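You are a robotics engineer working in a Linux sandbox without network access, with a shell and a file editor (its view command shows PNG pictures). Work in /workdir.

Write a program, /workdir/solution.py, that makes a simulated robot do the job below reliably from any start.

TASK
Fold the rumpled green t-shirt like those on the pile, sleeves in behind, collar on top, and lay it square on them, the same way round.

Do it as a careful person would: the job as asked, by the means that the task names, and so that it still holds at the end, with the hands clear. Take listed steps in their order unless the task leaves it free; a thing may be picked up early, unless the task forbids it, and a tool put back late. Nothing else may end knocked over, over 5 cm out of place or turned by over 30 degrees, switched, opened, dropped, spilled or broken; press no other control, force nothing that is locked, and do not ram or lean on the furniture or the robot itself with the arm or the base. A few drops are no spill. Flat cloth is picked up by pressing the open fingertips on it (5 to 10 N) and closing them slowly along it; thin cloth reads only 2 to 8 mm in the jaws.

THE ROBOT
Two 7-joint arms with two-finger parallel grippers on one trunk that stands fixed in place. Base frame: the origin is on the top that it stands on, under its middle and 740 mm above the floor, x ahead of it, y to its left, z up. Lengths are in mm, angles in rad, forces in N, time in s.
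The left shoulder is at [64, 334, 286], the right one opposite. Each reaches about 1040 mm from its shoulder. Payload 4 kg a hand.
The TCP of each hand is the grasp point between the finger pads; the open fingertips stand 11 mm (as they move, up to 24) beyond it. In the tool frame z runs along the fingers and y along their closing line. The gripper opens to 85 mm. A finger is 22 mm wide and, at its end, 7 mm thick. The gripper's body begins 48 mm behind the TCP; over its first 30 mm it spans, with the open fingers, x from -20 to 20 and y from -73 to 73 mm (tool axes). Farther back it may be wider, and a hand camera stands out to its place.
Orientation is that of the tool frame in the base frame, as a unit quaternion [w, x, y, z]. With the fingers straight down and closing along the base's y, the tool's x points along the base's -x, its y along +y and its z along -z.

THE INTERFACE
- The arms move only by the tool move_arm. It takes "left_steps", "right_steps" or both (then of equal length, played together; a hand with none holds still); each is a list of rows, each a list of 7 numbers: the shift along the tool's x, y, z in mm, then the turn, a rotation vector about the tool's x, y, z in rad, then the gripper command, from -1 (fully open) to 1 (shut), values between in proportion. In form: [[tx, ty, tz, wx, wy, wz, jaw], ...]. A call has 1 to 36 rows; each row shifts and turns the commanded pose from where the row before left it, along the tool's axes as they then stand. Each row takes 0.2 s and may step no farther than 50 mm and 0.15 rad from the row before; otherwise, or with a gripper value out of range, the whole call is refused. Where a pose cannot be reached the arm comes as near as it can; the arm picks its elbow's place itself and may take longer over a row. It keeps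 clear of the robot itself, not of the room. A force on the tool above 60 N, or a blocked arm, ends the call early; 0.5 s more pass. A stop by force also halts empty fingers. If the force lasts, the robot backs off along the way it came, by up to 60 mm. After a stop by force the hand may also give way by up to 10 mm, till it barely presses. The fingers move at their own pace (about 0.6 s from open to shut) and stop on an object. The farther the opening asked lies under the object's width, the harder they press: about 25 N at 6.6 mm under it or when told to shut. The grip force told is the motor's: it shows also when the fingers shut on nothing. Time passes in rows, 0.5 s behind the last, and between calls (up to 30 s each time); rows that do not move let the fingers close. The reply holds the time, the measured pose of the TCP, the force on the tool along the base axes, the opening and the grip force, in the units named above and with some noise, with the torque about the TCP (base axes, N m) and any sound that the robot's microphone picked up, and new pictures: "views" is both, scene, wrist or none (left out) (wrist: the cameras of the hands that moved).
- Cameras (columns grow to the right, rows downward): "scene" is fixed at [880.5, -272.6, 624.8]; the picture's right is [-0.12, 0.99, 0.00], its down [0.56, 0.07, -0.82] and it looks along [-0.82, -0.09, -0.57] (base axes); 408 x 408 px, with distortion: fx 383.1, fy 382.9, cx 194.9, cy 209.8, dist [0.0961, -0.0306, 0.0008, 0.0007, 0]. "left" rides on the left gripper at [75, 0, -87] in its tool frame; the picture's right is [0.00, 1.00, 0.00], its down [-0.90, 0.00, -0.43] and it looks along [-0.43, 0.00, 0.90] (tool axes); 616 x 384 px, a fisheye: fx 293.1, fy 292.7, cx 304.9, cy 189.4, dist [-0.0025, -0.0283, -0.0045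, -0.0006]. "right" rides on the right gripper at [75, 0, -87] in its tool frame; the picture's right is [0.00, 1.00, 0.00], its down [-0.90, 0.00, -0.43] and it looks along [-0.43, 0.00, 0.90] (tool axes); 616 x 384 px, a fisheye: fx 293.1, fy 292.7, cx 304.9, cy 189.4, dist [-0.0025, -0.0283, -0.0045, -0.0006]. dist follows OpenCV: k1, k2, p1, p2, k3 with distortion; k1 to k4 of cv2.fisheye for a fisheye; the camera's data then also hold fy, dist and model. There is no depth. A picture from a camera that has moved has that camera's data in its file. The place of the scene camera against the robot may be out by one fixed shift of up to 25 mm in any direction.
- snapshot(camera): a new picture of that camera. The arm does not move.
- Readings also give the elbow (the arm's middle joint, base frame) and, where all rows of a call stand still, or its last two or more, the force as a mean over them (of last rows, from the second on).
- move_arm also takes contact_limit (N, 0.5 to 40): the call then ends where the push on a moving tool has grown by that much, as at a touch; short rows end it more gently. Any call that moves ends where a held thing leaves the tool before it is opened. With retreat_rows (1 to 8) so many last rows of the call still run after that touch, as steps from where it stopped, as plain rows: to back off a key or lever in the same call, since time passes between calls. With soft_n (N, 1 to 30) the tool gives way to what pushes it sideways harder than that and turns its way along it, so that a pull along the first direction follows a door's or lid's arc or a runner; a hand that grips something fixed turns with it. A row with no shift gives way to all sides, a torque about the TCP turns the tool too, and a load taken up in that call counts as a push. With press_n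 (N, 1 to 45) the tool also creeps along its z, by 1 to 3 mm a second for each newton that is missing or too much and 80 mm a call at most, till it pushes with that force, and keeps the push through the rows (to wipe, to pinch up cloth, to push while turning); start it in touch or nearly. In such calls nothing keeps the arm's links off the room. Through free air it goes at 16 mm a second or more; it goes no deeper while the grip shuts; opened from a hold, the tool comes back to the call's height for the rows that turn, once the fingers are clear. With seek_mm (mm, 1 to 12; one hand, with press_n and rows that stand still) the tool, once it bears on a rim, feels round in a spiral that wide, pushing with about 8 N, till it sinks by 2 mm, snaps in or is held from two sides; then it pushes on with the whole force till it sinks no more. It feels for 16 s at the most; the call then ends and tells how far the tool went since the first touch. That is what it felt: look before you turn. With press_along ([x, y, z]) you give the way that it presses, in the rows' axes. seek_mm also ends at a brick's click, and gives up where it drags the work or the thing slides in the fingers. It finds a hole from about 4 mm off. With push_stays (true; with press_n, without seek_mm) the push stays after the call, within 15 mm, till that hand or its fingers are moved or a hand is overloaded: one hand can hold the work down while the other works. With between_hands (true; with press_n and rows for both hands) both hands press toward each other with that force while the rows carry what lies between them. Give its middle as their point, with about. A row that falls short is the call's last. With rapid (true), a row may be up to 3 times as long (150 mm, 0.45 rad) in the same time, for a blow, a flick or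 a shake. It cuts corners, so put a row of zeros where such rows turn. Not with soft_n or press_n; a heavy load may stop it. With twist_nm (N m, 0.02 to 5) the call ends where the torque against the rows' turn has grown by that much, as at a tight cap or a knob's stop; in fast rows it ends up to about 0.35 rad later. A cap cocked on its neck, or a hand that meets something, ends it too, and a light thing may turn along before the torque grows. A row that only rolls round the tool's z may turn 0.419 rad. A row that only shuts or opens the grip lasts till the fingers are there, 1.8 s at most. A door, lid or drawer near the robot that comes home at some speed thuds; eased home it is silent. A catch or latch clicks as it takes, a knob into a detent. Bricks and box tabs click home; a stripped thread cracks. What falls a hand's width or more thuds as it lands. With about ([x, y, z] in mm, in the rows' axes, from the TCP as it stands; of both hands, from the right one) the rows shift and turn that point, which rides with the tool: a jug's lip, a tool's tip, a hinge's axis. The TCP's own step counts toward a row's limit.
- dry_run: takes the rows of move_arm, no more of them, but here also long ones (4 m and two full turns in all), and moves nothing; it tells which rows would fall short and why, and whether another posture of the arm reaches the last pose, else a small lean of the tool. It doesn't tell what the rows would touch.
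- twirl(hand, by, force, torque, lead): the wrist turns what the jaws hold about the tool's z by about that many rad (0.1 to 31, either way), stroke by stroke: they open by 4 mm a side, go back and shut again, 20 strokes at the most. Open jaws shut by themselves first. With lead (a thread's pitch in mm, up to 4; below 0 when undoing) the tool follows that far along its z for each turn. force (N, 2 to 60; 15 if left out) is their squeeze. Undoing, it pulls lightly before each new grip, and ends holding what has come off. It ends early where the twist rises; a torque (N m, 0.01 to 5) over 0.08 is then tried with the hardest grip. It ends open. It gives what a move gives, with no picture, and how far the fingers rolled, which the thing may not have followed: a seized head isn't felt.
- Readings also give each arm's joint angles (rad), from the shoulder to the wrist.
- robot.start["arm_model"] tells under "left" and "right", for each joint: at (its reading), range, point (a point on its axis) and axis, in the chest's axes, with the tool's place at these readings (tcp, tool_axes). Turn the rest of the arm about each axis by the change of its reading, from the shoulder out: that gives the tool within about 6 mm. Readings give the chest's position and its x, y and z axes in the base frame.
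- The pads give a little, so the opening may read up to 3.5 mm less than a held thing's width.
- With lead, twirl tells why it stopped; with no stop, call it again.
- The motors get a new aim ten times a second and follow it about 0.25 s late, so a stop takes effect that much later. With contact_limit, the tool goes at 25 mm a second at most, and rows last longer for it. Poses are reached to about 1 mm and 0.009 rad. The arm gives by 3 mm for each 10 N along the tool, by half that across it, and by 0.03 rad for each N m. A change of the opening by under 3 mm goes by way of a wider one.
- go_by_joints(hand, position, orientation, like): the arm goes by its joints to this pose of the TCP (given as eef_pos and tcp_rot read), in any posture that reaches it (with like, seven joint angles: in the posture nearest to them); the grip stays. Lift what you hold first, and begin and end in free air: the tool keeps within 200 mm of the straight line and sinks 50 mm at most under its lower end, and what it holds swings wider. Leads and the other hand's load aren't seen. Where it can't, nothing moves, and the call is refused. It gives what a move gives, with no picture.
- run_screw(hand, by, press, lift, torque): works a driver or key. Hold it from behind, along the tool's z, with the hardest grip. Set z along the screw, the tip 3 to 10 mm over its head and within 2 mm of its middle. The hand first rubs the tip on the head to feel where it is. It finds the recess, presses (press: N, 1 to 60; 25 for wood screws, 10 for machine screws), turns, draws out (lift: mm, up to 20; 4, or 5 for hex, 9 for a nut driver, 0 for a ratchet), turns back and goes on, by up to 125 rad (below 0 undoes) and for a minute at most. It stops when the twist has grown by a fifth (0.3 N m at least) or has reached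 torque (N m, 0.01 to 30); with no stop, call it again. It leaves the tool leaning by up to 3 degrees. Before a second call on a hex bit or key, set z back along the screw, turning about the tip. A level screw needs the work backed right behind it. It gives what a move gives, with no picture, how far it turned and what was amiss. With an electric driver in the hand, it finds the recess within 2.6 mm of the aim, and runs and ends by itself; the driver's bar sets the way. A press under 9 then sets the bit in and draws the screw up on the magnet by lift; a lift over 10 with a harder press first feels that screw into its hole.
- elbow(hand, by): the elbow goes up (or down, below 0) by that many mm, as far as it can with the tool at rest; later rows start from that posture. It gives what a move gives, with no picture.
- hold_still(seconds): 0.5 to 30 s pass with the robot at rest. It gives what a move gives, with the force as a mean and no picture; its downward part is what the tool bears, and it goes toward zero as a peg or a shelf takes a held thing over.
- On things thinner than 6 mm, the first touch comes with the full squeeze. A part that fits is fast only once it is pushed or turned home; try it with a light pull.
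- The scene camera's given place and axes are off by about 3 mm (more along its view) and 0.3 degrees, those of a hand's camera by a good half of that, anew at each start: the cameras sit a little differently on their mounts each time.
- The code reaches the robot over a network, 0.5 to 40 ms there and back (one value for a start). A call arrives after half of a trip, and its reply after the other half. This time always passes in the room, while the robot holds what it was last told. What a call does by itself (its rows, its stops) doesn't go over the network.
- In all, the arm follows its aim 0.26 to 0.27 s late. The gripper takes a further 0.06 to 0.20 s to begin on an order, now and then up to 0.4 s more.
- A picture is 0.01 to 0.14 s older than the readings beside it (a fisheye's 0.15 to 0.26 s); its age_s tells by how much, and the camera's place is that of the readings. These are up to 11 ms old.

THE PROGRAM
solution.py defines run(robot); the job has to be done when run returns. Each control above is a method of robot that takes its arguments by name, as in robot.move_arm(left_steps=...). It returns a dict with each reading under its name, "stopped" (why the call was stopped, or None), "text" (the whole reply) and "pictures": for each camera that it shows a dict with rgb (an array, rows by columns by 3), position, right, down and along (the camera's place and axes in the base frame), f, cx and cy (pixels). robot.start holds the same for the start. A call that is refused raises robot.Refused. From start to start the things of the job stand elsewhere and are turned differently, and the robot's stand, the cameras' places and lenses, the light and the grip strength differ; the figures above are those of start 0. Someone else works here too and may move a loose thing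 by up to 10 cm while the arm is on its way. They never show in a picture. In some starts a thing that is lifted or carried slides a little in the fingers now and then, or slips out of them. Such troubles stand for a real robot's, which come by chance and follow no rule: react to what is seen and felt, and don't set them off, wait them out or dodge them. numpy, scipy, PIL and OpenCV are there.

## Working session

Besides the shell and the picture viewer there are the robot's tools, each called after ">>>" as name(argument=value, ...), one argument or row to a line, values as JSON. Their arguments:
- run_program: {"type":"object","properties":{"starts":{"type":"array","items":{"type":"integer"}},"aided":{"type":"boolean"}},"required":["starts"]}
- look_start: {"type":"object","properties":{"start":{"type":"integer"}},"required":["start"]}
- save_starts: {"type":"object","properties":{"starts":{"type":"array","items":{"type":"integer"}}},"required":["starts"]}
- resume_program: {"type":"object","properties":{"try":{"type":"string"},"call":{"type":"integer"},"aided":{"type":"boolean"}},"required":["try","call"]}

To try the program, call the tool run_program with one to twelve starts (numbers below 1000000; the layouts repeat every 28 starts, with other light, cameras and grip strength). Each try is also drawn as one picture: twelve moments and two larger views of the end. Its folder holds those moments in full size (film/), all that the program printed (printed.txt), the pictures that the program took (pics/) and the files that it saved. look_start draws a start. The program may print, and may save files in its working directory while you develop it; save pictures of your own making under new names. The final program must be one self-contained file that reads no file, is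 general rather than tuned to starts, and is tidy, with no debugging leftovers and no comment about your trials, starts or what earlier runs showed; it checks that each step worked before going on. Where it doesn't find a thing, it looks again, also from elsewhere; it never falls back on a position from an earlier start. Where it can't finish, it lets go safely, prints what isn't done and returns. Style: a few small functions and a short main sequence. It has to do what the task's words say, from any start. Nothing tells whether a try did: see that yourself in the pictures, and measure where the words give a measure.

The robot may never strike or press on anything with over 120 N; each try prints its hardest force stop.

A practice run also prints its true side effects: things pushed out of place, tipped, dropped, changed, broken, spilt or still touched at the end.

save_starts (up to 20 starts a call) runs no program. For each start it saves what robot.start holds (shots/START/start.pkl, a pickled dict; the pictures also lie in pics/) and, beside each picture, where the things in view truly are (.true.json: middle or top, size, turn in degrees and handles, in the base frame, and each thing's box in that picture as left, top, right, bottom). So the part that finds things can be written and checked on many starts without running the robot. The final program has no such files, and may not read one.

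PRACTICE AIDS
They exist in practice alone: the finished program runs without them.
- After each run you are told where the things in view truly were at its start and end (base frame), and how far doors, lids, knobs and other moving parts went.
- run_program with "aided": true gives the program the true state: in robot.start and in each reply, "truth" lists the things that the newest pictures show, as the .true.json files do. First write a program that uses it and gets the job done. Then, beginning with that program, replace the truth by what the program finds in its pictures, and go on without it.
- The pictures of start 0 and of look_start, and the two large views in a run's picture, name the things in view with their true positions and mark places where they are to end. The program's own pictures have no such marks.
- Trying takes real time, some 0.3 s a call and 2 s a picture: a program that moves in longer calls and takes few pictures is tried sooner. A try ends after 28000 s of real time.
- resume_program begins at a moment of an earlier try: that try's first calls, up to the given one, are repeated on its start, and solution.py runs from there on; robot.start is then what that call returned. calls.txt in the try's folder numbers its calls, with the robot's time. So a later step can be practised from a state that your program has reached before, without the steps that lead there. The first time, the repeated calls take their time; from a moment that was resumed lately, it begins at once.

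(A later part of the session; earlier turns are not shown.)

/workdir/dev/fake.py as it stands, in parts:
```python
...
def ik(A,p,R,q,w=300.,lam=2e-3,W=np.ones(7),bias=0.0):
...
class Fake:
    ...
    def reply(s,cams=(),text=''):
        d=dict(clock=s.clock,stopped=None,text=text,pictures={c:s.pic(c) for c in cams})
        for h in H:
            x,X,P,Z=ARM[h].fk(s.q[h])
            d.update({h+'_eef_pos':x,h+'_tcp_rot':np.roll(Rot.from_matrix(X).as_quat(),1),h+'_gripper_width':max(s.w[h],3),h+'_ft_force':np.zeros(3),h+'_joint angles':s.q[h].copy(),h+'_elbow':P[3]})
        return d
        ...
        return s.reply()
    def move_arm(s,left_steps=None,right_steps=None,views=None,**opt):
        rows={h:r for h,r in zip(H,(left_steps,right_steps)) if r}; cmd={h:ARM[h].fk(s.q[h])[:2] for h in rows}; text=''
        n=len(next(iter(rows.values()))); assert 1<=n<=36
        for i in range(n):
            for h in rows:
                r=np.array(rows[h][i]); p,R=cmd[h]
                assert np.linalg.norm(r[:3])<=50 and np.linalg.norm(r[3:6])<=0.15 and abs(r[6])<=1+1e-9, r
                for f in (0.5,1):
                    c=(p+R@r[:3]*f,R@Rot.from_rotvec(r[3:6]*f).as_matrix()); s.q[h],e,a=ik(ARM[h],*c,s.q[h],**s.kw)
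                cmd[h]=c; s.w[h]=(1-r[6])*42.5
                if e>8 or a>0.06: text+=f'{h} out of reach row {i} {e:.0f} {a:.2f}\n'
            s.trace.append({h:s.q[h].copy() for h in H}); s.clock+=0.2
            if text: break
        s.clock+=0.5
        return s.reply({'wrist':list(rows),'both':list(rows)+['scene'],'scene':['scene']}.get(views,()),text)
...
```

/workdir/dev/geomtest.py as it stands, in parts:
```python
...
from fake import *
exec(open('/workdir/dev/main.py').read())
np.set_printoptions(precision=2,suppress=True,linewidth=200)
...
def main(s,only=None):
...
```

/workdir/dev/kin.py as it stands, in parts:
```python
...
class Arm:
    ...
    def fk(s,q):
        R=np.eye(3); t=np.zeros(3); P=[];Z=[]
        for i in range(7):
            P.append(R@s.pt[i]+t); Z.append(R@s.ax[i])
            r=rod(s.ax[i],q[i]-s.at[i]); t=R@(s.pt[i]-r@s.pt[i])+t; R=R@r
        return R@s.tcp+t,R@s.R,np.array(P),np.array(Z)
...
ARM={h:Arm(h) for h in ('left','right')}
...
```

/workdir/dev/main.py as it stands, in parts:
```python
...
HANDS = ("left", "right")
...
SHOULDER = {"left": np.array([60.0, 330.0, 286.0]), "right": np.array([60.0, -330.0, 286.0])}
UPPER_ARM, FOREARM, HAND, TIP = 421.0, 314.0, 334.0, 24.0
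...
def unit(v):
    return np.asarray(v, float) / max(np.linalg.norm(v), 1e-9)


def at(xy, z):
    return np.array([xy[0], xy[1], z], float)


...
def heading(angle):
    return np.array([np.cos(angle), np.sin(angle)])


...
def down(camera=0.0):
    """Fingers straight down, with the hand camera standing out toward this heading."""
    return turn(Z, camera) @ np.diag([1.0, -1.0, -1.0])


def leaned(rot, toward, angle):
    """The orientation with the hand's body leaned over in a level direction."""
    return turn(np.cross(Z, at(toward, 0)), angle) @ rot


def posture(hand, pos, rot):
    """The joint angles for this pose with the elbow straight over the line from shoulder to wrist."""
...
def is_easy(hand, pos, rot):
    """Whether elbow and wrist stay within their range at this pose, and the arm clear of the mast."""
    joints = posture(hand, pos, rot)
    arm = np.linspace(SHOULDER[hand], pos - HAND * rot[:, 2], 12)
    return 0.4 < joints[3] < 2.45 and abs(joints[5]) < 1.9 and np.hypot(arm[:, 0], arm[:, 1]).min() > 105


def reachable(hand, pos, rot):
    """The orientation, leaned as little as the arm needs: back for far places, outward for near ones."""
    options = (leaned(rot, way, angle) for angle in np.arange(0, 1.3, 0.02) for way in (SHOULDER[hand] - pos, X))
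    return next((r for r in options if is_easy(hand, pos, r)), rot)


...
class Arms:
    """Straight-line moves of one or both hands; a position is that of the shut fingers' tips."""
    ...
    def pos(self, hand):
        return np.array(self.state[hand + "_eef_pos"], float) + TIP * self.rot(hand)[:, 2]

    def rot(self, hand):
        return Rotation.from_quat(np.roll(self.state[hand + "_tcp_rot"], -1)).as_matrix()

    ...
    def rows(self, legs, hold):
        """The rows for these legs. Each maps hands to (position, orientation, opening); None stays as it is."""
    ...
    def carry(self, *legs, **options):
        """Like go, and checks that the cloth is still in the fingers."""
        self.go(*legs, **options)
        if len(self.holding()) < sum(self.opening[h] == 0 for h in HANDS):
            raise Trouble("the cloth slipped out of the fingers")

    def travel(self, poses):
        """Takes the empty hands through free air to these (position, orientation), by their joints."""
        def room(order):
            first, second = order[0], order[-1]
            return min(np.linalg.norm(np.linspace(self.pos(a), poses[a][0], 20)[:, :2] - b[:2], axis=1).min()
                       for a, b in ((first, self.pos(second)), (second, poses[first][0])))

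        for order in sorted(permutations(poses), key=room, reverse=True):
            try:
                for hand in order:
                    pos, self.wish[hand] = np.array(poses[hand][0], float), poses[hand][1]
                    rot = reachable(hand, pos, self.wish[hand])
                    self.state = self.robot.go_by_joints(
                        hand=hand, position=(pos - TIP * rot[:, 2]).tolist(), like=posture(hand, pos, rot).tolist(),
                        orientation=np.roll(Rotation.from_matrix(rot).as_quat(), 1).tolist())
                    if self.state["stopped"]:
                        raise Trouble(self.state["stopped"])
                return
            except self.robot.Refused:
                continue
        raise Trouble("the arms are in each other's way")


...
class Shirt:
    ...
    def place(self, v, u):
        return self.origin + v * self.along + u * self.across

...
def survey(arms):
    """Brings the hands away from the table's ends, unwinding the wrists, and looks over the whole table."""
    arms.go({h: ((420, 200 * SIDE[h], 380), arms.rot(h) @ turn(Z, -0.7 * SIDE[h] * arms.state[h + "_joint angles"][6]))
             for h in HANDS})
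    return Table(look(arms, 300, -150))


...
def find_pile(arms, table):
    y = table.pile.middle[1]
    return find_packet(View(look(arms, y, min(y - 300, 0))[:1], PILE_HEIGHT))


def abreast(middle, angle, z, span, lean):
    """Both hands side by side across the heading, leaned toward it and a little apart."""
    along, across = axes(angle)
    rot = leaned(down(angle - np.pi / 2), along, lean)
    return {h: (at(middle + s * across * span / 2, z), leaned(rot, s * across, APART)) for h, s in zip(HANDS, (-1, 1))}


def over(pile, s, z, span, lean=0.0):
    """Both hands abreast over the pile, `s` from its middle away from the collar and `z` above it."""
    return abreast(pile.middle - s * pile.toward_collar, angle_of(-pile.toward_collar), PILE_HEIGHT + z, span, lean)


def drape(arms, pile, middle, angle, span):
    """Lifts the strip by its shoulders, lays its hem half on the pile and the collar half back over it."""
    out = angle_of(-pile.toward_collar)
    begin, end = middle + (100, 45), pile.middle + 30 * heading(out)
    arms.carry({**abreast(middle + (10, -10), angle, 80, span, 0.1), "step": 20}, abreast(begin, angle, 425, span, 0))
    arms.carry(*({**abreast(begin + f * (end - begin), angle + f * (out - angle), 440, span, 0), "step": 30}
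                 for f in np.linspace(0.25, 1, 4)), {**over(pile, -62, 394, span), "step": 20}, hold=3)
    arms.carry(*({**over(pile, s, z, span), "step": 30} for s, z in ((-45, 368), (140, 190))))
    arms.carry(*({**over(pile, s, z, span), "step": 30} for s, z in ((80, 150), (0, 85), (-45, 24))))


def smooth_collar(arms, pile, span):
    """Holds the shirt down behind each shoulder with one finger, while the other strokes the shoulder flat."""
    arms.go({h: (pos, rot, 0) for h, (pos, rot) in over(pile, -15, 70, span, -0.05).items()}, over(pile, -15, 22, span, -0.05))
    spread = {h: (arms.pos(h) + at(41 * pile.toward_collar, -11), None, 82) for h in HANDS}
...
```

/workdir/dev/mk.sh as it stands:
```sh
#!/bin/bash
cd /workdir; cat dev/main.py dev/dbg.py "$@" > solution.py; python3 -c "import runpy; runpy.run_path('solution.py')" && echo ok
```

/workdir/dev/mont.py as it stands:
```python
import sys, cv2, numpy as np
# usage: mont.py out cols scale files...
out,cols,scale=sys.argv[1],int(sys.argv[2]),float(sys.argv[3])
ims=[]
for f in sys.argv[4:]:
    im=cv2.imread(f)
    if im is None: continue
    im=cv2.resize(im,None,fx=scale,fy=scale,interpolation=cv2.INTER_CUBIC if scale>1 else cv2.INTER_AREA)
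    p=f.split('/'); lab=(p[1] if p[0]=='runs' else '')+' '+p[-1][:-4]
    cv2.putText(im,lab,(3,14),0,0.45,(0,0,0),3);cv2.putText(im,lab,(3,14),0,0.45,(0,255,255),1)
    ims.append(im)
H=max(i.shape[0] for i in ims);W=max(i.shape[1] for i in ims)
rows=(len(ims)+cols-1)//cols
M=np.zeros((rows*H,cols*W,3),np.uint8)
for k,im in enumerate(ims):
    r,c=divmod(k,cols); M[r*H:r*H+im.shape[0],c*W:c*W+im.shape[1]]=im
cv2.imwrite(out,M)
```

View /workdir/runs/023_start13/film.png

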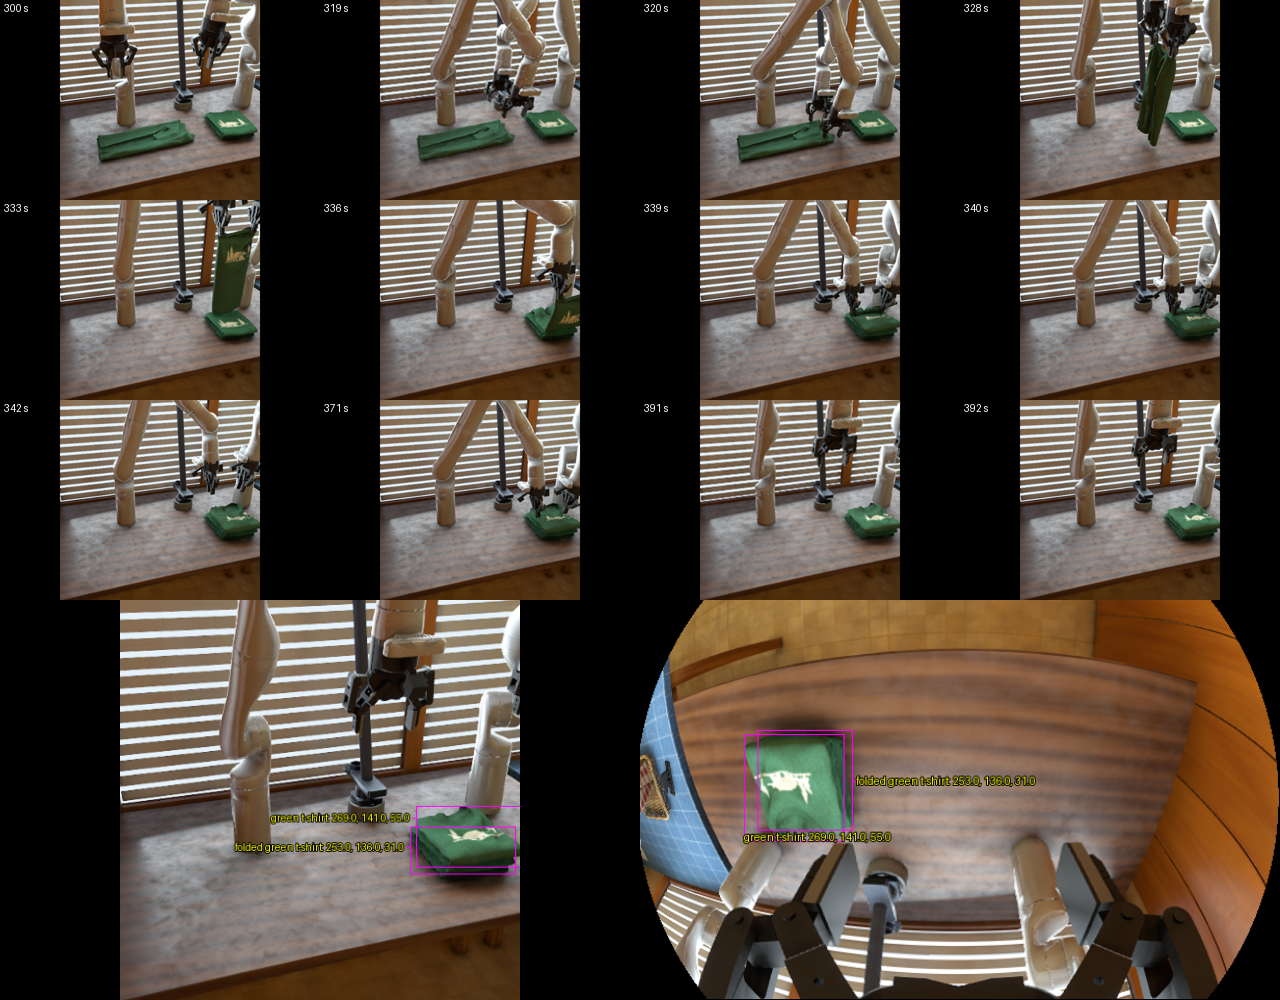

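```bash
cd /workdir && cp dev/main.py dev/main_023.py && python3 - <<'E'
s=open('dev/main.py').read()
def rep(a,b):
    global s
    assert s.count(a)==1,a
    s=s.replace(a,b)
rep('''    """Whether elbow and wrist stay within their range at this pose, and the arm clear of the mast."""
    joints = posture(hand, pos, rot)
    arm = np.linspace(SHOULDER[hand], pos - HAND * rot[:, 2], 12)
    return 0.4 < joints[3] < 2.45 and abs(joints[5]) < 1.9 and np.hypot(arm[:, 0], arm[:, 1]).min() > 105
''','''    """Whether elbow and wrist stay within their range at this pose, clear of the mast and of the other arm's foot."""
    joints, wrist = posture(hand, pos, rot), pos - HAND * rot[:, 2]
    arm = np.vstack([np.linspace(SHOULDER[hand], wrist, 16), np.linspace(wrist, pos - 130 * rot[:, 2], 6)])[:, :2]
    mast, foot = (np.linalg.norm(arm - place, axis=1).min() for place in ((0, 0), SHOULDER[hand][:2] * (1, -1)))
    return 0.4 < joints[3] < 2.45 and abs(joints[5]) < 1.9 and mast > 105 and foot > 135
''')
rep('''    options = (leaned(rot, way, angle) for angle in np.arange(0, 1.3, 0.02) for way in (SHOULDER[hand] - pos, X))
''','''    ways = np.linspace(unit((SHOULDER[hand] - pos)[:2]), (1, 0), 6)
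    options = (leaned(rot, way, angle) for angle in np.arange(0, 1.4, 0.02) for way in ways)
''')
rep('''    def travel(self, poses):''','''    def raise_elbow(self, hand):
        """Brings the elbow back up if it has drifted to one side."""
        if abs(self.state[hand + "_joint angles"][2]) > 0.25:
            self.state = self.robot.elbow(hand=hand, by=150)

    def travel(self, poses):''')
rep('''    begin, end = middle + (100, 45), pile.middle + 30 * heading(out)
    arms.carry({**abreast(middle + (10, -10), angle, 80, span, 0.1), "step": 20}, abreast(begin, angle, 425, span, 0))
    arms.carry(*({**abreast(begin + f * (end - begin), angle + f * (out - angle), 440, span, 0), "step": 30}
                 for f in np.linspace(0.25, 1, 4)), {**over(pile, -62, 394, span), "step": 20}, hold=3)
    arms.carry(*({**over(pile, s, z, span), "step": 30} for s, z in ((-45, 368), (140, 190))))
    arms.carry(*({**over(pile, s, z, span), "step": 30} for s, z in ((80, 150), (0, 85), (-45, 24))))
''','''    arms.carry({**abreast(middle + (10, -10), angle, 80, span, 0.1), "step": 20},
               abreast(middle + (50, 20), angle, 250, span, 0.05), abreast(middle + (100, 70), angle - 0.4, 425, span, 0))
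    places = np.linspace([*middle + (100, 70), angle - 0.4], [*pile.middle + 30 * heading(out), out], 4)[1:]
    arms.carry(*({**abreast(place[:2], place[2], 440, span, 0), "step": 30} for place in places))
    arms.raise_elbow("left")
    arms.carry({**over(pile, -62, 394, span), "step": 20}, hold=3)
    arms.carry(*({**over(pile, s, z, span), "step": 30} for s, z in ((-45, 368), (50, 277), (140, 190))))
    arms.raise_elbow("left")
    arms.carry(*({**over(pile, s, z, span), "step": 30} for s, z in ((80, 150), (0, 85), (-50, 24))))
''')
open('dev/main.py','w').write(s)
s=open('dev/fake.py').read()
rep('''    def move_arm(s,''','''    def elbow(s,hand,by):
        A=ARM[hand]; q=s.q[hand]; p,R=A.fk(q)[:2]
        for _ in range(80):
            x,X,P,Z=A.fk(q); J=np.vstack([np.cross(Z,x-P).T/300,Z.T]); n=np.linalg.svd(J)[2][-1]
            c=[ik(A,p,R,q+d*n) for d in (0.06,-0.06)]; c=[k for k in c if k[1]<2 and k[2]<0.01]
            if not c: break
            b=max(c,key=lambda k:A.fk(k[0])[2][3][2])[0]
            if A.fk(b)[2][3][2]<P[3][2]+0.05: break
            q=b; s.q[hand]=q; s.trace.append({h:s.q[h].copy() for h in H})
        return s.reply()
    def move_arm(s,''')
open('dev/fake.py','w').write(s)
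E
cat > dev/gt.sh <<'E'
#!/bin/bash
cd /workdir; (python3 dev/geomtest.py $1 $(seq 0 13) > /tmp/g1.txt & python3 dev/geomtest.py $1 $(seq 14 27) > /tmp/g2.txt; wait; cat /tmp/g1.txt /tmp/g2.txt | grep -v survey | cut -c1-150 | awk '/^[0-9]/{h=$0; gsub(/ /,"",h); h=$1" "$2$3$4; next}{print h, $0}')
E
chmod +x dev/gt.sh; dev/gt.sh pile
```

```text
0 (257,152,11)   pile            n157 arm  151 fore-fore  cam   11 wall  208 wr pole  119 own  163 ex  -91 q6 1.89 L q3 0.4 q7 -1.6..1.4  R q3 0.2 q7 -2.5..0.2
1 (310,429,10)   pile            n200 arm  149 fore-hand  cam    4 wall   64 el pole  140 own  205 ex   26 q6 2.04 L q3 3.0 q7 -1.4..2.5  R q3 0.2 q7 -2.6..-0.3
2 (327,453,11)   pile            n189 arm  134 hand-hand  cam    8 wall  114 el pole  138 own  232 ex   -9 q6 1.92 L q3 3.1 q7 -1.6..2.5  R q3 0.2 q7 -2.6..-0.3
3 (307,368,-25)   pile            n176 arm  113 up-fore    cam   10 wall  113 el pole  104 own  211 ex   11 q6 1.92 L q3 1.5 q7 -1.6..2.9  R q3 0.3 q7 -2.8..-0.3
4 (135,515,21)   pile            n202 arm   99 fore-fore  cam   -5 wall   64 el pole  106 own  188 ex -142 q6 2.04 L q3 1.3 q7 -1.8..3.1  R q3 0.3 q7 -2.5..-0.3
5 (286,414,10)   pile            n199 arm  133 hand-hand  cam    8 wall  114 el pole  120 own  177 ex  -71 q6 1.95 L q3 1.4 q7 -1.6..2.6  R q3 0.2 q7 -2.6..-0.3
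6 (222,158,10)   pile            n160 arm  152 fore-fore  cam   12 wall  316 wr pole  119 own  144 ex -124 q6 1.88 L q3 0.4 q7 -1.6..1.5  R q3 0.2 q7 -2.6..0.2
7 (315,450,-8)   pile            n187 arm  124 up-fore    cam    9 wall  114 el pole  131 own  241 ex   -2 q6 1.95 L q3 3.1 q7 -1.6..2.7  R q3 0.3 q7 -2.8..-0.3
8 (226,149,5)   pile            n157 arm  152 fore-fore  cam   12 wall  316 wr pole  119 own  148 ex  -98 q6 1.88 L q3 0.4 q7 -1.6..1.6  R q3 0.2 q7 -2.7..0.2
9 (288,501,19)   pile            n200 arm  135 hand-hand  cam   10 wall  114 el pole  138 own  227 ex  -30 q6 2.04 L q3 3.1 q7 -1.6..2.6  R q3 0.2 q7 -2.5..-0.3
10 (292,341,-24)   pile            n178 arm   75 fore-hand  cam   10 wall  204 el pole   92 own  185 ex   10 q6 1.94 L q3 2.4 q7 -1.6..3.0  R q3 0.3 q7 -2.8..-0.2
11 (334,398,6)   pile            n183 arm  133 hand-hand  cam    8 wall  114 el pole  138 own  216 ex    0 q6 1.88 L q3 3.1 q7 -1.6..2.5  R q3 0.3 q7 -2.6..-0.3
12 (283,143,-27)   pile            n154 arm  144 fore-fore  cam   10 wall  280 wr pole  115 own  195 ex   -7 q6 1.89 L q3 0.3 q7 -1.6..2.2  R q3 0.2 q7 -2.8..0.3
13 (260,132,-4)   pile            n153 arm  149 fore-fore  cam   10 wall  200 wr pole  118 own  170 ex  -59 q6 1.87 L q3 0.4 q7 -1.6..1.7  R q3 0.2 q7 -2.8..0.2
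14 (280,446,28)   pile            n203 arm  133 hand-hand  cam    5 wall  114 el pole  138 own  179 ex  -68 q6 1.99 L q3 1.2 q7 -1.6..2.4  R q3 0.2 q7 -2.3..-0.3
15 (295,402,4)   pile            n199 arm  149 hand-hand  cam    4 wall   64 el pole  115 own  184 ex  -64 q6 2.04 L q3 3.1 q7 -1.4..2.6  R q3 0.3 q7 -2.7..-0.3
16 (255,128,14)   pile            n155 arm  144 fore-fore  cam    9 wall  280 wr pole  115 own  178 ex  -78 q6 1.89 L q3 0.3 q7 -1.6..1.3  R q3 0.2 q7 -2.4..0.3
17 (340,76,-6)   pile            n146 arm  132 hand-fore  cam    8 wall  242 wr pole  112 own  249 ex   27 q6 1.89 L q3 0.1 q7 -1.6..1.4  R q3 0.2 q7 -2.6..0.4
18 (279,445,-1)   pile            n199 arm  117 up-hand    cam    8 wall  114 el pole  122 own  202 ex  -15 q6 2.01 L q3 3.1 q7 -1.6..2.8  R q3 0.3 q7 -2.8..-0.3
19 (292,473,11)   pile            n199 arm  134 hand-hand  cam    8 wall  114 el pole  138 own  217 ex  -21 q6 2.01 L q3 3.1 q7 -1.6..2.6  R q3 0.2 q7 -2.6..-0.3
20 (237,117,-24)   pile            n152 arm  137 fore-fore  cam   11 wall  256 wr pole  111 own  169 ex  -29 q6 1.88 L q3 0.3 q7 -1.6..2.0  R q3 0.2 q7 -2.9..0.3
21 (238,542,-15)   pile            n194 arm  123 up-fore    cam    4 wall   64 el pole  125 own  263 ex    4 q6 2.04 L q3 3.1 q7 -1.4..3.1  R q3 0.3 q7 -2.9..-0.3
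22 (305,362,-21)   pile            n178 arm  123 up-fore    cam   10 wall  112 el pole  103 own  201 ex    9 q6 1.91 L q3 1.5 q7 -1.6..2.9  R q3 0.3 q7 -2.8..-0.3
23 (292,416,-10)   pile            n192 arm  120 fore-hand  cam   10 wall  114 el pole  116 own  204 ex   -4 q6 1.94 L q3 3.1 q7 -1.6..2.8  R q3 0.3 q7 -2.8..-0.3
24 (231,522,28)   pile            n204 arm  103 up-hand    cam   -1 wall   64 el pole  106 own  202 ex  -67 q6 2.04 L q3 3.1 q7 -1.7..2.7  R q3 0.2 q7 -2.4..-0.3
25 (236,87,-22)   pile            n150 arm  127 fore-fore  cam   11 wall  228 wr pole  110 own  183 ex  -22 q6 1.88 L q3 0.1 q7 -1.6..1.9  R q3 0.2 q7 -3.0..0.4
26 (168,536,-18)    TROUBLE pile right out of reach row 3 8 0.03 [120.85 626.22  69.51] [ 75.71 483.04  68.51] {'left': array([ 1.65, -0.44,  3.05,  2.15,  0.09,  0.69
26 (168,536,-18)   pile            n170 arm   79 up-fore    cam   -1 wall   64 el pole  106 own  255 ex  -61 q6 2.04 L q3 3.1 q7 -1.7..3.1  R q3 0.5 q7 -3.0..-0.3
27 (288,416,32)   pile            n196 arm  133 hand-hand  cam    3 wall  114 el pole  138 own  159 ex  -48 q6 1.94 L q3 1.1 q7 -1.6..2.1  R q3 0.2 q7 -2.2..-0.3
```

```bash
cd /workdir && python3 - <<'E'
s=open('dev/main.py').read()
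a=s.index('    def raise_elbow'); b=s.index('    def travel(')
s=s[:a]+s[b:]
s=s.replace('    arms.raise_elbow("left")\n','')
open('dev/main.py','w').write(s)
E
dev/gt.sh pile
cat > dev/k1.py <<'E'


def _probe(arms):
    arms.travel({"left": ((400, 330, 420), down()), "right": ((440, -200, 400), down())})
    for x in (330, 290, 260, 230, 200, 180, 160, 140, 120, 100, 80):
        arms.state = arms.robot.move_arm(left_steps=arms.rows([{"left": ((x, 330, 340),), "step": 12}], 2)["left"].tolist())
        print(x, arms.state['left_elbow'], arms.state['stopped'], arms.state['left_eef_pos'], arms.state['left_ft_force'])
        if arms.state['stopped']: break
def _run(robot):
    arms = Arms(robot); table = survey(arms)
    if _START == 5: return _probe(arms)
    pile = find_pile(arms, table)
    fy = max(min(table.y, -160), table.wall + 290)
    middle = np.array([table.near + 112, fy + 160])
    arms.travel(abreast(middle, np.pi / 2, 130, 146, 0.1))
    arms.go({h: (None, None, 3) for h in HANDS})
    go = arms.go
    def high(*legs, **k):
        try:
            go(*[{h: ((at(v[0], max(v[0][2], 100 if v[0][1] < 200 else 0)), *v[1:]) if h in HANDS else v) for h, v in leg.items()} for leg in legs], **k)
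        except Trouble as t:
            print('TROUBLE', t)
    arms.carry = high
    drape(arms, pile, middle, np.pi / 2, 143)
    arms.go({h: (arms.pos(h) + at(40 * pile.toward_collar, 6),) for h in HANDS}, {h: (arms.pos(h) + at(40 * pile.toward_collar, 90),) for h in HANDS})
    find_pile(arms, table)
E
dev/mk.sh dev/k1.py
```

```text
0 (257,152,11)   pile            n146 arm  151 fore-fore  cam   11 wall  208 wr pole  119 own  163 ex  -43 q6 1.89 L q3 0.7 q7 -1.6..1.7  R q3 0.2 q7 -2.5..0.2
1 (310,429,10)   pile            n152 arm  149 hand-hand  cam    4 wall   64 el pole  140 own  205 ex  -89 q6 2.04 L q3 1.6 q7 -1.4..1.2  R q3 0.2 q7 -2.6..-0.3
2 (327,453,11)   pile            n153 arm  134 hand-hand  cam    8 wall  114 el pole  138 own  232 ex  -66 q6 1.92 L q3 1.9 q7 -1.6..1.5  R q3 0.2 q7 -2.6..-0.3
3 (307,368,-25)   pile            n150 arm  107 up-fore    cam   10 wall  113 el pole  104 own  211 ex    7 q6 1.92 L q3 1.5 q7 -1.6..3.1  R q3 0.3 q7 -2.8..-0.3
4 (135,515,21)   pile            n168 arm   99 fore-fore  cam   -5 wall   64 el pole  106 own  188 ex -152 q6 2.04 L q3 2.1 q7 -1.8..2.6  R q3 0.3 q7 -2.5..-0.3
5 (286,414,10)   pile            n152 arm  133 hand-hand  cam    8 wall  114 el pole  120 own  177 ex -116 q6 2.00 L q3 1.8 q7 -1.6..1.3  R q3 0.2 q7 -2.6..-0.3
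6 (222,158,10)   pile            n146 arm  152 fore-fore  cam   12 wall  316 wr pole  119 own  144 ex  -49 q6 1.88 L q3 0.8 q7 -1.6..1.9  R q3 0.2 q7 -2.6..0.2
7 (315,450,-8)   pile            n153 arm  133 hand-hand  cam    9 wall  114 el pole  131 own  241 ex  -42 q6 1.96 L q3 1.9 q7 -1.6..1.9  R q3 0.3 q7 -2.8..-0.3
8 (226,149,5)   pile            n147 arm  152 fore-fore  cam   12 wall  316 wr pole  119 own  148 ex  -45 q6 1.88 L q3 0.7 q7 -1.6..1.9  R q3 0.2 q7 -2.7..0.2
9 (288,501,19)   pile            n155 arm  135 hand-hand  cam   10 wall  114 el pole  138 own  227 ex -144 q6 2.04 L q3 1.6 q7 -1.6..1.3  R q3 0.2 q7 -2.5..-0.3
10 (292,341,-24)   pile            n151 arm  131 base-hand  cam   10 wall  204 el pole   92 own  185 ex  -20 q6 1.90 L q3 2.3 q7 -1.6..2.3  R q3 0.3 q7 -2.8..-0.2
11 (334,398,6)   pile            n152 arm  133 hand-hand  cam    8 wall  114 el pole  138 own  216 ex  -36 q6 1.88 L q3 2.2 q7 -1.6..1.8  R q3 0.3 q7 -2.6..-0.3
12 (283,143,-27)   pile            n149 arm  144 fore-fore  cam   10 wall  280 wr pole  115 own  195 ex   -7 q6 1.89 L q3 0.3 q7 -1.6..2.3  R q3 0.2 q7 -2.8..0.3
13 (260,132,-4)   pile            n146 arm  149 fore-fore  cam   10 wall  200 wr pole  118 own  170 ex  -33 q6 1.87 L q3 0.5 q7 -1.6..1.9  R q3 0.2 q7 -2.8..0.2
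14 (280,446,28)   pile            n153 arm  133 hand-hand  cam    4 wall  114 el pole  138 own  179 ex -150 q6 2.02 L q3 1.6 q7 -1.6..1.0  R q3 0.2 q7 -2.3..-0.3
15 (295,402,4)   pile            n151 arm  149 hand-hand  cam    4 wall   64 el pole  115 own  184 ex  -88 q6 2.04 L q3 1.6 q7 -1.4..1.2  R q3 0.3 q7 -2.7..-0.3
16 (255,128,14)   pile            n146 arm  144 fore-fore  cam    9 wall  280 wr pole  115 own  178 ex  -35 q6 1.89 L q3 0.6 q7 -1.6..1.5  R q3 0.2 q7 -2.4..0.3
17 (340,76,-6)   pile            n146 arm  132 hand-fore  cam    8 wall  242 wr pole  112 own  249 ex   27 q6 1.89 L q3 0.1 q7 -1.6..1.4  R q3 0.2 q7 -2.6..0.4
18 (279,445,-1)   pile            n153 arm  133 hand-hand  cam    8 wall  114 el pole  122 own  202 ex -111 q6 2.04 L q3 1.7 q7 -1.6..1.6  R q3 0.3 q7 -2.8..-0.3
19 (292,473,11)   pile            n154 arm  134 hand-hand  cam    8 wall  114 el pole  138 own  217 ex -125 q6 2.04 L q3 1.6 q7 -1.6..1.4  R q3 0.2 q7 -2.6..-0.3
20 (237,117,-24)   pile            n149 arm  137 fore-fore  cam   11 wall  256 wr pole  111 own  169 ex  -29 q6 1.88 L q3 0.3 q7 -1.6..2.1  R q3 0.2 q7 -2.9..0.3
21 (238,542,-15)   pile            n162 arm  140 base-hand  cam    4 wall   64 el pole  125 own  263 ex  -77 q6 2.04 L q3 2.0 q7 -1.4..2.8  R q3 0.3 q7 -2.9..-0.3
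22 (305,362,-21)   pile            n150 arm  112 up-fore    cam   10 wall  112 el pole  103 own  201 ex   -9 q6 1.91 L q3 1.6 q7 -1.6..3.1  R q3 0.3 q7 -2.8..-0.3
23 (292,416,-10)   pile            n152 arm  133 hand-hand  cam   10 wall  114 el pole  116 own  204 ex  -63 q6 1.99 L q3 1.9 q7 -1.6..1.8  R q3 0.3 q7 -2.8..-0.3
24 (231,522,28)   pile            n155 arm  111 fore-fore  cam   -1 wall   64 el pole  106 own  202 ex -205 q6 2.04 L q3 1.6 q7 -1.7..1.4  R q3 0.2 q7 -2.4..-0.3
25 (236,87,-22)   pile            n150 arm  127 fore-fore  cam   11 wall  228 wr pole  110 own  183 ex  -22 q6 1.88 L q3 0.1 q7 -1.6..1.9  R q3 0.2 q7 -3.0..0.4
26 (168,536,-18)    TROUBLE pile right out of reach row 3 8 0.03 [120.8  626.5   69.42] [ 75.71 483.04  68.51] {'left': array([ 0.96, -0.75,  1.99,  2.17,  0.83,  0.97
26 (168,536,-18)   pile            n138 arm  106 up-hand    cam   -1 wall   64 el pole  106 own  255 ex  -90 q6 2.04 L q3 2.0 q7 -1.7..2.7  R q3 0.5 q7 -3.0..-0.3
27 (288,416,32)   pile            n153 arm  133 hand-hand  cam    4 wall  114 el pole  138 own  159 ex  -99 q6 1.97 L q3 1.8 q7 -1.6..0.9  R q3 0.2 q7 -2.2..-0.3
ok
```

>>> run_program(
  starts=[5,4,21,24,26,10,14,25],
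)

```text
start 5: the program ran to its end; ended at 34 s after 16 calls; force stops 0; side effects: none; picture: runs/024_start5/film.png
truly, at the start (base frame, mm): green t-shirt middle [291.0, -92.0, 26.0]
truly, at the end (base frame, mm): green t-shirt middle [291.0, -92.0, 26.0]; folded green t-shirt middle [275.0, 420.0, 31.0], turned 101.0 degrees; folded green t-shirt middle [264.0, 408.0, 10.0], turned 98.0 degrees
[call 4] v01_pile.png pile [285.7 416. ] out 11.0 [214.  182.8]
330 [16.3, 333.3, 706.8] None [329.8, 330.2, 363.7] [-0.5, -0.5, -0.4]
290 [-19.2, 331.6, 699.7] None [290.9, 329.9, 365.5] [0.0, 1.2, 0.6]
260 [-55.3, 333.2, 693.3] None [259.2, 328.3, 364.2] [-0.4, 0.5, 0.0]
230 [-83.5, 332.8, 681.7] None [233.0, 330.9, 362.6] [0.6, 0.2, -0.7]
200 [-115.2, 330.6, 668.9] None [198.0, 330.7, 364.4] [0.0, -0.1, 0.3]
180 [-131.0, 330.8, 659.9] None [180.0, 330.0, 363.2] [0.2, -0.3, -0.4]
160 [-152.2, 328.1, 649.4] None [159.6, 329.8, 364.2] [0.5, -0.5, 0.4]
140 [-172.0, 329.4, 638.0] None [140.7, 330.2, 364.0] [-0.4, -0.4, 0.7]
120 [-188.2, 327.7, 623.4] None [120.3, 328.6, 364.0] [-0.5, -0.7, -0.6]
  STOP 16 stopped in row 4 (left hand): the arm was blocked (upper arm on something outside); the commanded pose is now the measured one
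100 [-187.5, 328.6, 622.4] stopped in row 4 (left hand): the arm was blocked (upper arm on something outside); the commanded pose is now the measured one [106.4, 330.6, 362.4] [-0.6, -0.3, -0.4]

start 4: the program ran to its end; ended at 65 s after 19 calls; force stops 0; side effects: none; picture: runs/024_start4/film.png
truly, at the start (base frame, mm): green t-shirt middle [245.0, -87.0, 26.0]
truly, at the end (base frame, mm): green t-shirt middle [245.0, -87.0, 26.0]
[call 4] v01_pile.png pile [142.7 513.6] out 20.5 [214.3 188.6]
[call 7] v02_pile.png pile [143.7 522.8] out 20.7 [216.5 181.3]
[call 19] v03_pile.png pile [143.6 523. ] out 21.1 [217.2 182.5]

start 21: the program ran to its end; ended at 52 s after 16 calls; force stops 0; side effects: none; picture: runs/024_start21/film.png
truly, at the start (base frame, mm): green t-shirt middle [272.0, -133.0, 26.0]
truly, at the end (base frame, mm): green t-shirt middle [272.0, -133.0, 26.0]; folded green t-shirt middle [231.0, 549.0, 31.0], turned 75.0 degrees; folded green t-shirt middle [222.0, 549.0, 10.0], turned 73.0 degrees; iron bear middle [280.0, 905.0, 23.0], turned 162.0 degrees
[call 4] v01_pile.png pile [246.9 540.7] out -15.3 [181.9 210.5]
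[call 7] v02_pile.png pile [241.9 549.6] out -14.9 [178.2 214.9]
  ! 16 right hand out of reach, approached as far as the arm can: row 5 (row 5: the arm would meet the other arm; short by 42.0 mm and 0.0 rad)
Traceback (most recent call last):
  File "solution.py", line 683, in run
    _run(_D['spy'])
    ~~~~^^^^^^^^^^^
  File "solution.py", line 710, in _run
    arms.go({h: (arms.pos(h) + at(40 * pile.toward_collar, 6),) for h in HANDS}, {h: (arms.pos(h) + at(40 * pile.toward_collar, 90),) for h in HANDS})
    ~~~~~~~^^^^^^^^^^^^^^^^^^^^^^^^^^^^^^^^^^^^^^^^^^^^^^^^^^^^^^^^^^^^^^^^^^^^^^^^^^^^^^^^^^^^^^^^^^^^^^^^^^^^^^^^^^^^^^^^^^^^^^^^^^^^^^^^^^^^^^^^^^^
  File "solution.py", line 162, in go
    raise Trouble(self.state["stopped"] or "a place was out of reach")
<run_path>.Trouble: a place was out of reach

start 24: the program ran to its end; ended at 61 s after 19 calls; force stops 0; side effects: none; picture: runs/024_start24/film.png
truly, at the start (base frame, mm): green t-shirt middle [261.0, -51.0, 26.0]
truly, at the end (base frame, mm): green t-shirt middle [261.0, -51.0, 26.0]; folded green t-shirt middle [231.0, 528.0, 31.0], turned 118.0 degrees
[call 4] v01_pile.png pile [240.9 520.5] out 27.5 [216.5 196.2]
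[call 7] v02_pile.png pile [240.9 527.4] out 28.1 [218.4 185.9]
[call 19] v03_pile.png pile [240.6 527.2] out 28.1 [219.4 185.8]

start 26: the program ran to its end; ended at 49 s after 16 calls; force stops 0; side effects: none; picture: runs/024_start26/film.png
truly, at the start (base frame, mm): green t-shirt middle [267.0, -41.0, 26.0]
truly, at the end (base frame, mm): green t-shirt middle [267.0, -41.0, 26.0]; folded green t-shirt middle [157.0, 544.0, 31.0], turned 76.0 degrees; folded green t-shirt middle [147.0, 544.0, 10.0], turned 74.0 degrees; iron bear middle [230.0, 905.0, 23.0], turned 162.0 degrees
[call 4] v01_pile.png pile [182.8 529.6] out -17.0 [187.3 210.6]
[call 7] v02_pile.png pile [174.5 538.9] out -14.0 [179.5 219.7]
  ! 15 right hand out of reach, approached as far as the arm can: row 7 (row 7: the arm would meet the other arm; short by 17.0 mm and 0.052 rad)
TROUBLE a place was out of reach
  ! 16 right hand out of reach, approached as far as the arm can: row 1 (row 1: the arm would meet the other arm; short by 13.0 mm and 0.07 rad)
Traceback (most recent call last):
  File "solution.py", line 683, in run
    _run(_D['spy'])
    ~~~~^^^^^^^^^^^
  File "solution.py", line 710, in _run
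    arms.go({h: (arms.pos(h) + at(40 * pile.toward_collar, 6),) for h in HANDS}, {h: (arms.pos(h) + at(40 * pile.toward_collar, 90),) for h in HANDS})
    ~~~~~~~^^^^^^^^^^^^^^^^^^^^^^^^^^^^^^^^^^^^^^^^^^^^^^^^^^^^^^^^^^^^^^^^^^^^^^^^^^^^^^^^^^^^^^^^^^^^^^^^^^^^^^^^^^^^^^^^^^^^^^^^^^^^^^^^^^^^^^^^^^^
  File "solution.py", line 162, in go
    raise Trouble(self.state["stopped"] or "a place was out of reach")
<run_path>.Trouble: a place was out of reach

start 10: the program ran to its end; ended at 56 s after 19 calls; force stops 0; side effects: none; picture: runs/024_start10/film.png
truly, at the start (base frame, mm): green t-shirt middle [312.0, -198.0, 26.0]
truly, at the end (base frame, mm): green t-shirt middle [312.0, -198.0, 26.0]; folded green t-shirt middle [283.0, 346.0, 31.0], turned 67.0 degrees; folded green t-shirt middle [274.0, 341.0, 10.0], turned 65.0 degrees
[call 4] v01_pile.png pile [293.8 343.5] out -22.2 [179.1 215.4]
[call 7] v02_pile.png pile [293.7 344.9] out -22.2 [180.3 215.7]
[call 19] v03_pile.png pile [293.4 345.1] out -22.2 [180.2 215.1]

start 14: the program ran to its end; ended at 56 s after 19 calls; force stops 0; side effects: none; picture: runs/024_start14/film.png
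truly, at the start (base frame, mm): green t-shirt middle [325.0, -165.0, 26.0]
truly, at the end (base frame, mm): green t-shirt middle [325.0, -165.0, 26.0]; folded green t-shirt middle [274.0, 449.0, 31.0], turned 118.0 degrees; folded green t-shirt middle [268.0, 444.0, 10.0], turned 116.0 degrees
[call 4] v01_pile.png pile [284.3 445.6] out 28.1 [215.7 189.9]
[call 7] v02_pile.png pile [283.9 450.4] out 28.6 [216.8 183.4]
[call 19] v03_pile.png pile [283.8 450.5] out 28.6 [216.9 183.4]

start 25: the program ran to its end; ended at 61 s after 19 calls; force stops 0; side effects: none; picture: runs/024_start25/film.png
truly, at the start (base frame, mm): green t-shirt middle [310.0, -474.0, 26.0]; folded green t-shirt middle [232.0, 89.0, 31.0], turned 72.0 degrees; folded green t-shirt middle [222.0, 87.0, 10.0], turned 69.0 degrees
truly, at the end (base frame, mm): green t-shirt middle [310.0, -474.0, 26.0]; folded green t-shirt middle [232.0, 89.0, 31.0], turned 72.0 degrees
[call 4] v01_pile.png pile [243.5  88.5] out -18.4 [199.2 225.2]
[call 7] v02_pile.png pile [241.4  86.9] out -17.7 [181.7 218.3]
[call 19] v03_pile.png pile [241.5  87.3] out -17.3 [181.5 217.6]
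```

```bash
cd /workdir; for s in 4 21 24 26 14; do echo == $s; grep -A1 move_ runs/024_start$s/moves.txt | grep -v "go_by\|^--" | tail -8 | sed 's/F\[[^]]*\]//g; s/w[0-9.]* //g' | cut -c1-260; done; python3 dev/mont.py /tmp/a.png 4 0.9 runs/024_start{4,21,24,26}/film/0[89]*.png
```

```text
== 4
10 move_ 1 rt1 t32.7  l [111  35 153]  q[ 1.5  0.1 -0.1  2.3  0.3  0.5 -1.7] e[ 71 274 702] r [263  34 153]  q[ 1.   0.5 -0.   1.7 -0.1  1.1 -1. ] e[ 176 -154  649]
11 move_ 11 rt3 t35.6  l [219 131 447]  q[ 1.3 -0.2  0.2  1.6  0.1  1.7 -0.7] e[ 43 419 696] r [356  71 449]  q[ 0.9  0.5  0.1  0.8 -0.2  1.9 -1.3] e[ 191 -178  655]
12 move_ 20 rt5 t41.2  l [144 602 466]  q[ 0.7 -0.6  1.1  1.4  0.5  2.   2.6] e[-114  499  628] r [204 451 456]  q[ 1.3  0.8  0.1  0.5 -0.4  1.2 -2.5] e[146 -44 580]
13 move_ 10 rt2 t43.9  l [ 60 571 460]  q[ 0.2 -0.5  1.   1.5  0.3  2.   2.1] e[-139  382  651] r [126 423 449]  q[ 1.1  1.  -0.2  0.4 -0.8  1.5 -2.5] e[219 -25 533]
14 move_ 13 rt3 t47.7  l [246 640 254]  q[ 1.1 -0.6  1.8  1.8  0.4  1.3  1.8] e[-31 529 643] r [297 492 252]  q[ 1.3  1.1  0.2  0.5 -0.3  1.  -2.4] e[167  21 492]
15 move_ 10 rt2 t50.5  l [ 71 576  92]  q[ 0.7 -0.7  1.9  2.4  0.8  0.8  1.9] e[-141  500  613] r [133 428  86]  q[ 1.2  1.1 -0.2  0.9 -0.6  0.9 -2.1] e[215  18 457]
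16 move_ 5 rt2 t52.3  l [ 32 564 182]  q[ 0.2 -0.5  1.5  2.2  0.5  1.1  2.1] e[-144  382  649] r [104 416 169]  q[ 1.1  1.3 -0.3  0.5 -0.7  1.4 -2.3] e[245  28 402]
19 move_ 2 rt4 t65.0  l [442 514 424]  q[-0.4  0.4  0.   1.   0.   1.8  0.4] e[194 394 680] r [442  -1 424]  q[ 0.6  0.5 -0.   0.8 -0.1  1.9 -0.7] e[ 229 -208  650]
== 21
10 move_ 1 rt2 t31.3  l [174  37 154]  q[ 1.2  0.2 -0.1  2.3  0.2  0.6 -1.5] e[ 91 264 700] r [326  36 153]  q[ 0.9  0.6 -0.   1.6 -0.   1.1 -0.9] e[ 210 -145  632]
11 move_ 11 rt3 t34.9  l [280 132 449]  q[ 1.  -0.1  0.2  1.5  0.1  1.6 -0.4] e[ 35 376 702] r [416  73 449]  q[ 0.8  0.6  0.1  0.7 -0.2  1.9 -1.2] e[ 217 -174  644]
12 move_ 20 rt5 t40.1  l [290 614 464]  q[ 1.4 -0.6  1.4  1.2  0.6  2.1  2.8] e[ 23 564 633] r [249 458 456]  q[ 1.4  0.8  0.3  0.4 -0.2  1.2 -2.8] e[119 -32 577]
13 move_ 9 rt3 t43.5  l [202 638 460]  q[ 1.  -0.5  1.5  1.2  0.5  2.   2.3] e[-31 503 659] r [171 478 452]  q[ 1.2  0.9 -0.   0.4 -0.6  1.2 -2.8] e[170 -30 562]
14 move_ 12 rt3 t46.8  l [396 587 255]  q[ 1.7 -0.7  1.8  1.6  0.6  1.5  1.9] e[ 98 600 608] r [356 433 253]  q[ 1.2  1.   0.2  0.5 -0.3  1.2 -2.8] e[178   8 502]
15 move_ 10 rt3 t49.6  l [216 634  90]  q[ 1.2 -0.9  1.9  2.1  0.9  1.   2. ] e[-40 632 566] r [177 484  89]  q[ 1.4  1.3  0.1  0.5 -0.4  1.1 -2.8] e[136  60 415]
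16 move_ 5 rt2 t52.2  l [177 643 180]  q[ 1.  -0.7  1.8  2.   0.7  1.2  2.1] e[-75 562 613] r [143 489 132]  q[ 1.3  1.1 -0.   0.9 -0.6  0.7 -2.8] e[158  21 494]
   ! right hand out of reach, approached as far as the arm can: ro5 (ro5: the arm would meet the other arm; short by 42.0 mm and 0.0 rad)
== 24
10 move_ 1 rt1 t32.5  l [128  32 154]  q[ 1.4  0.2 -0.   2.3  0.2  0.6 -1.6] e[ 74 264 700] r [280  32 154]  q[ 1.   0.5 -0.   1.7 -0.   1.1 -1. ] e[ 190 -152  650]
11 move_ 11 rt3 t35.3  l [234 129 449]  q[ 1.2 -0.2  0.2  1.6  0.1  1.6 -0.6] e[ 37 413 699] r [373  70 448]  q[ 0.9  0.5  0.1  0.7 -0.2  1.9 -1.2] e[ 197 -181  654]
12 move_ 18 rt5 t39.9  l [234 607 465]  q[ 1.  -0.6  1.2  1.3  0.5  2.   1.5] e[-50 532 638] r [299 462 456]  q[ 1.3  0.8  0.1  0.4 -0.3  1.1 -2.2] e[164 -35 568]
13 move_ 8 rt2 t42.1  l [151 565 460]  q[ 0.6 -0.6  1.   1.5  0.4  2.   1.5] e[-124  471  640] r [220 420 456]  q[ 1.3  0.8  0.2  0.4 -0.3  1.3 -2.3] e[128 -47 590]
14 move_ 12 rt3 t45.6  l [329 658 255]  q[ 1.3 -0.8  1.7  1.6  0.7  1.4  1.3] e[  4 618 586] r [394 514 248]  q[ 1.2  1.1  0.1  0.4 -0.3  0.9 -2.1] e[215  21 462]
15 move_ 10 rt3 t48.6  l [162 571  90]  q[ 0.9 -0.9  1.7  2.3  1.   1.   1.2] e[-125  590  559] r [230 435  89]  q[ 1.3  1.2  0.2  0.4 -0.3  1.2 -2.3] e[156  58 421]
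16 move_ 3 rt2 t49.9  l [126 551 180]  q[ 0.6 -0.8  1.3  2.3  0.7  1.2  1.5] e[-176  497  594] r [195 415 179]  q[ 1.4  1.1  0.2  0.5 -0.2  1.4 -2.4] e[133  39 479]
19 move_ 2 rt4 t61.4  l [443 520 424]  q[-0.4  0.4  0.   1.   0.1  1.8  0.4] e[196 397 680] r [442  -1 424]  q[ 0.7  0.5 -0.   0.8 -0.1  1.9 -0.7] e[ 229 -206  650]
== 26
11 move_ 11 rt3 t34.5  l [236 136 449]  q[ 1.2 -0.2  0.2  1.6  0.1  1.6 -0.6] e[ 36 416 699] r [376  75 448]  q[ 0.9  0.5  0.1  0.7 -0.2  1.9 -1.2] e[ 204 -174  648]
12 move_ 19 rt5 t39.7  l [219 603 464]  q[ 1.1 -0.6  1.2  1.3  0.5  2.   2.7] e[-43 531 638] r [192 447 456]  q[ 1.2  0.8  0.1  0.4 -0.6  1.3 -2.8] e[168 -40 571]
13 move_ 9 rt3 t42.4  l [133 626 462]  q[ 0.7 -0.5  1.4  1.3  0.4  2.   2.3] e[-70 459 664] r [115 470 444]  q[ 1.1  1.  -0.2  0.4 -0.9  1.3 -2.9] e[222 -17 508]
14 move_ 14 rt4 t46.2  l [328 578 254]  q[ 1.4 -0.6  1.7  1.7  0.5  1.4  2. ] e[ 39 570 632] r [290 426 256]  q[ 1.3  1.   0.3  0.4 -0.3  1.3 -2.8] e[156  16 501]
15 move_ 10 rt3 t48.4  l [193 610 149]  q[ 1.  -0.7  1.8  2.1  0.7  1.1  2.1] e[-63 569 610] r [173 455 158]  q[ 1.4  1.   0.2  0.7 -0.4  1.  -2.8] e[128  27 498]
   ! right hand out of reach, approached as far as the arm can: ro7 (ro7: the arm would meet the other arm; short by 17.0 mm and 0.052 rad)
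16 move_ 4 rt1 t49.5  l [173 615 153]  q[ 1.  -0.7  1.8  2.1  0.7  1.1  2.1] e[-77 558 612] r [167 457 159]  q[ 1.4  1.1  0.1  0.7 -0.4  1.  -2.8] e[129  30 492]
   ! right hand out of reach, approached as far as the arm can: ro1 (ro1: the arm would meet the other arm; short by 13.0 mm and 0.07 rad)
== 14
10 move_ 1 rt1 t28.2  l [176   2 154]  q[ 1.3  0.2 -0.   2.2  0.2  0.6 -1.5] e[ 94 236 694] r [328   2 154]  q[ 0.9  0.6 -0.   1.6 -0.   1.1 -0.8] e[ 208 -168  643]
11 move_ 11 rt3 t31.0  l [283 100 448]  q[ 1.  -0.1  0.1  1.5  0.1  1.6 -0.5] e[ 46 356 705] r [420  39 448]  q[ 0.7  0.5  0.1  0.7 -0.2  1.9 -1.1] e[ 217 -191  650]
12 move_ 15 rt4 t34.8  l [273 530 464]  q[ 1.1 -0.6  1.1  1.4  0.4  2.   1.1] e[-28 547 634] r [342 389 460]  q[ 1.2  0.8  0.1  0.5 -0.3  1.3 -2.2] e[176 -67 596]
13 move_ 8 rt2 t37.1  l [195 485 459]  q[ 0.9 -0.7  0.7  1.6  0.4  2.   1. ] e[-107  526  621] r [263 346 457]  q[ 1.3  0.7  0.1  0.5 -0.2  1.5 -2.3] e[148 -72 611]
14 move_ 12 rt3 t40.5  l [370 584 256]  q[ 1.5 -0.8  1.5  1.7  0.7  1.5  1. ] e[ 39 638 569] r [438 442 252]  q[ 1.1  1.1  0.1  0.5 -0.3  1.  -2. ] e[239  -6 490]
15 move_ 10 rt3 t43.4  l [206 492  88]  q[ 1.2 -0.9  1.6  2.5  1.   1.   0.7] e[-48 644 542] r [275 361  89]  q[ 1.3  1.2  0.1  0.6 -0.2  1.3 -2.2] e[184  36 450]
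16 move_ 4 rt2 t44.9  l [169 473 178]  q[ 0.8 -0.9  1.1  2.4  0.7  1.2  0.9] e[-148  570  560] r [240 342 179]  q[ 1.3  1.   0.2  0.7 -0.2  1.4 -2.3] e[152  11 515]
19 move_ 2 rt4 t55.9  l [443 445 424]  q[-0.3  0.3  0.   1.1  0.   1.8  0.3] e[180 368 685] r [442  -1 424]  q[ 0.6  0.5 -0.   0.8 -0.1  1.9 -0.7] e[ 234 -208  648]
```

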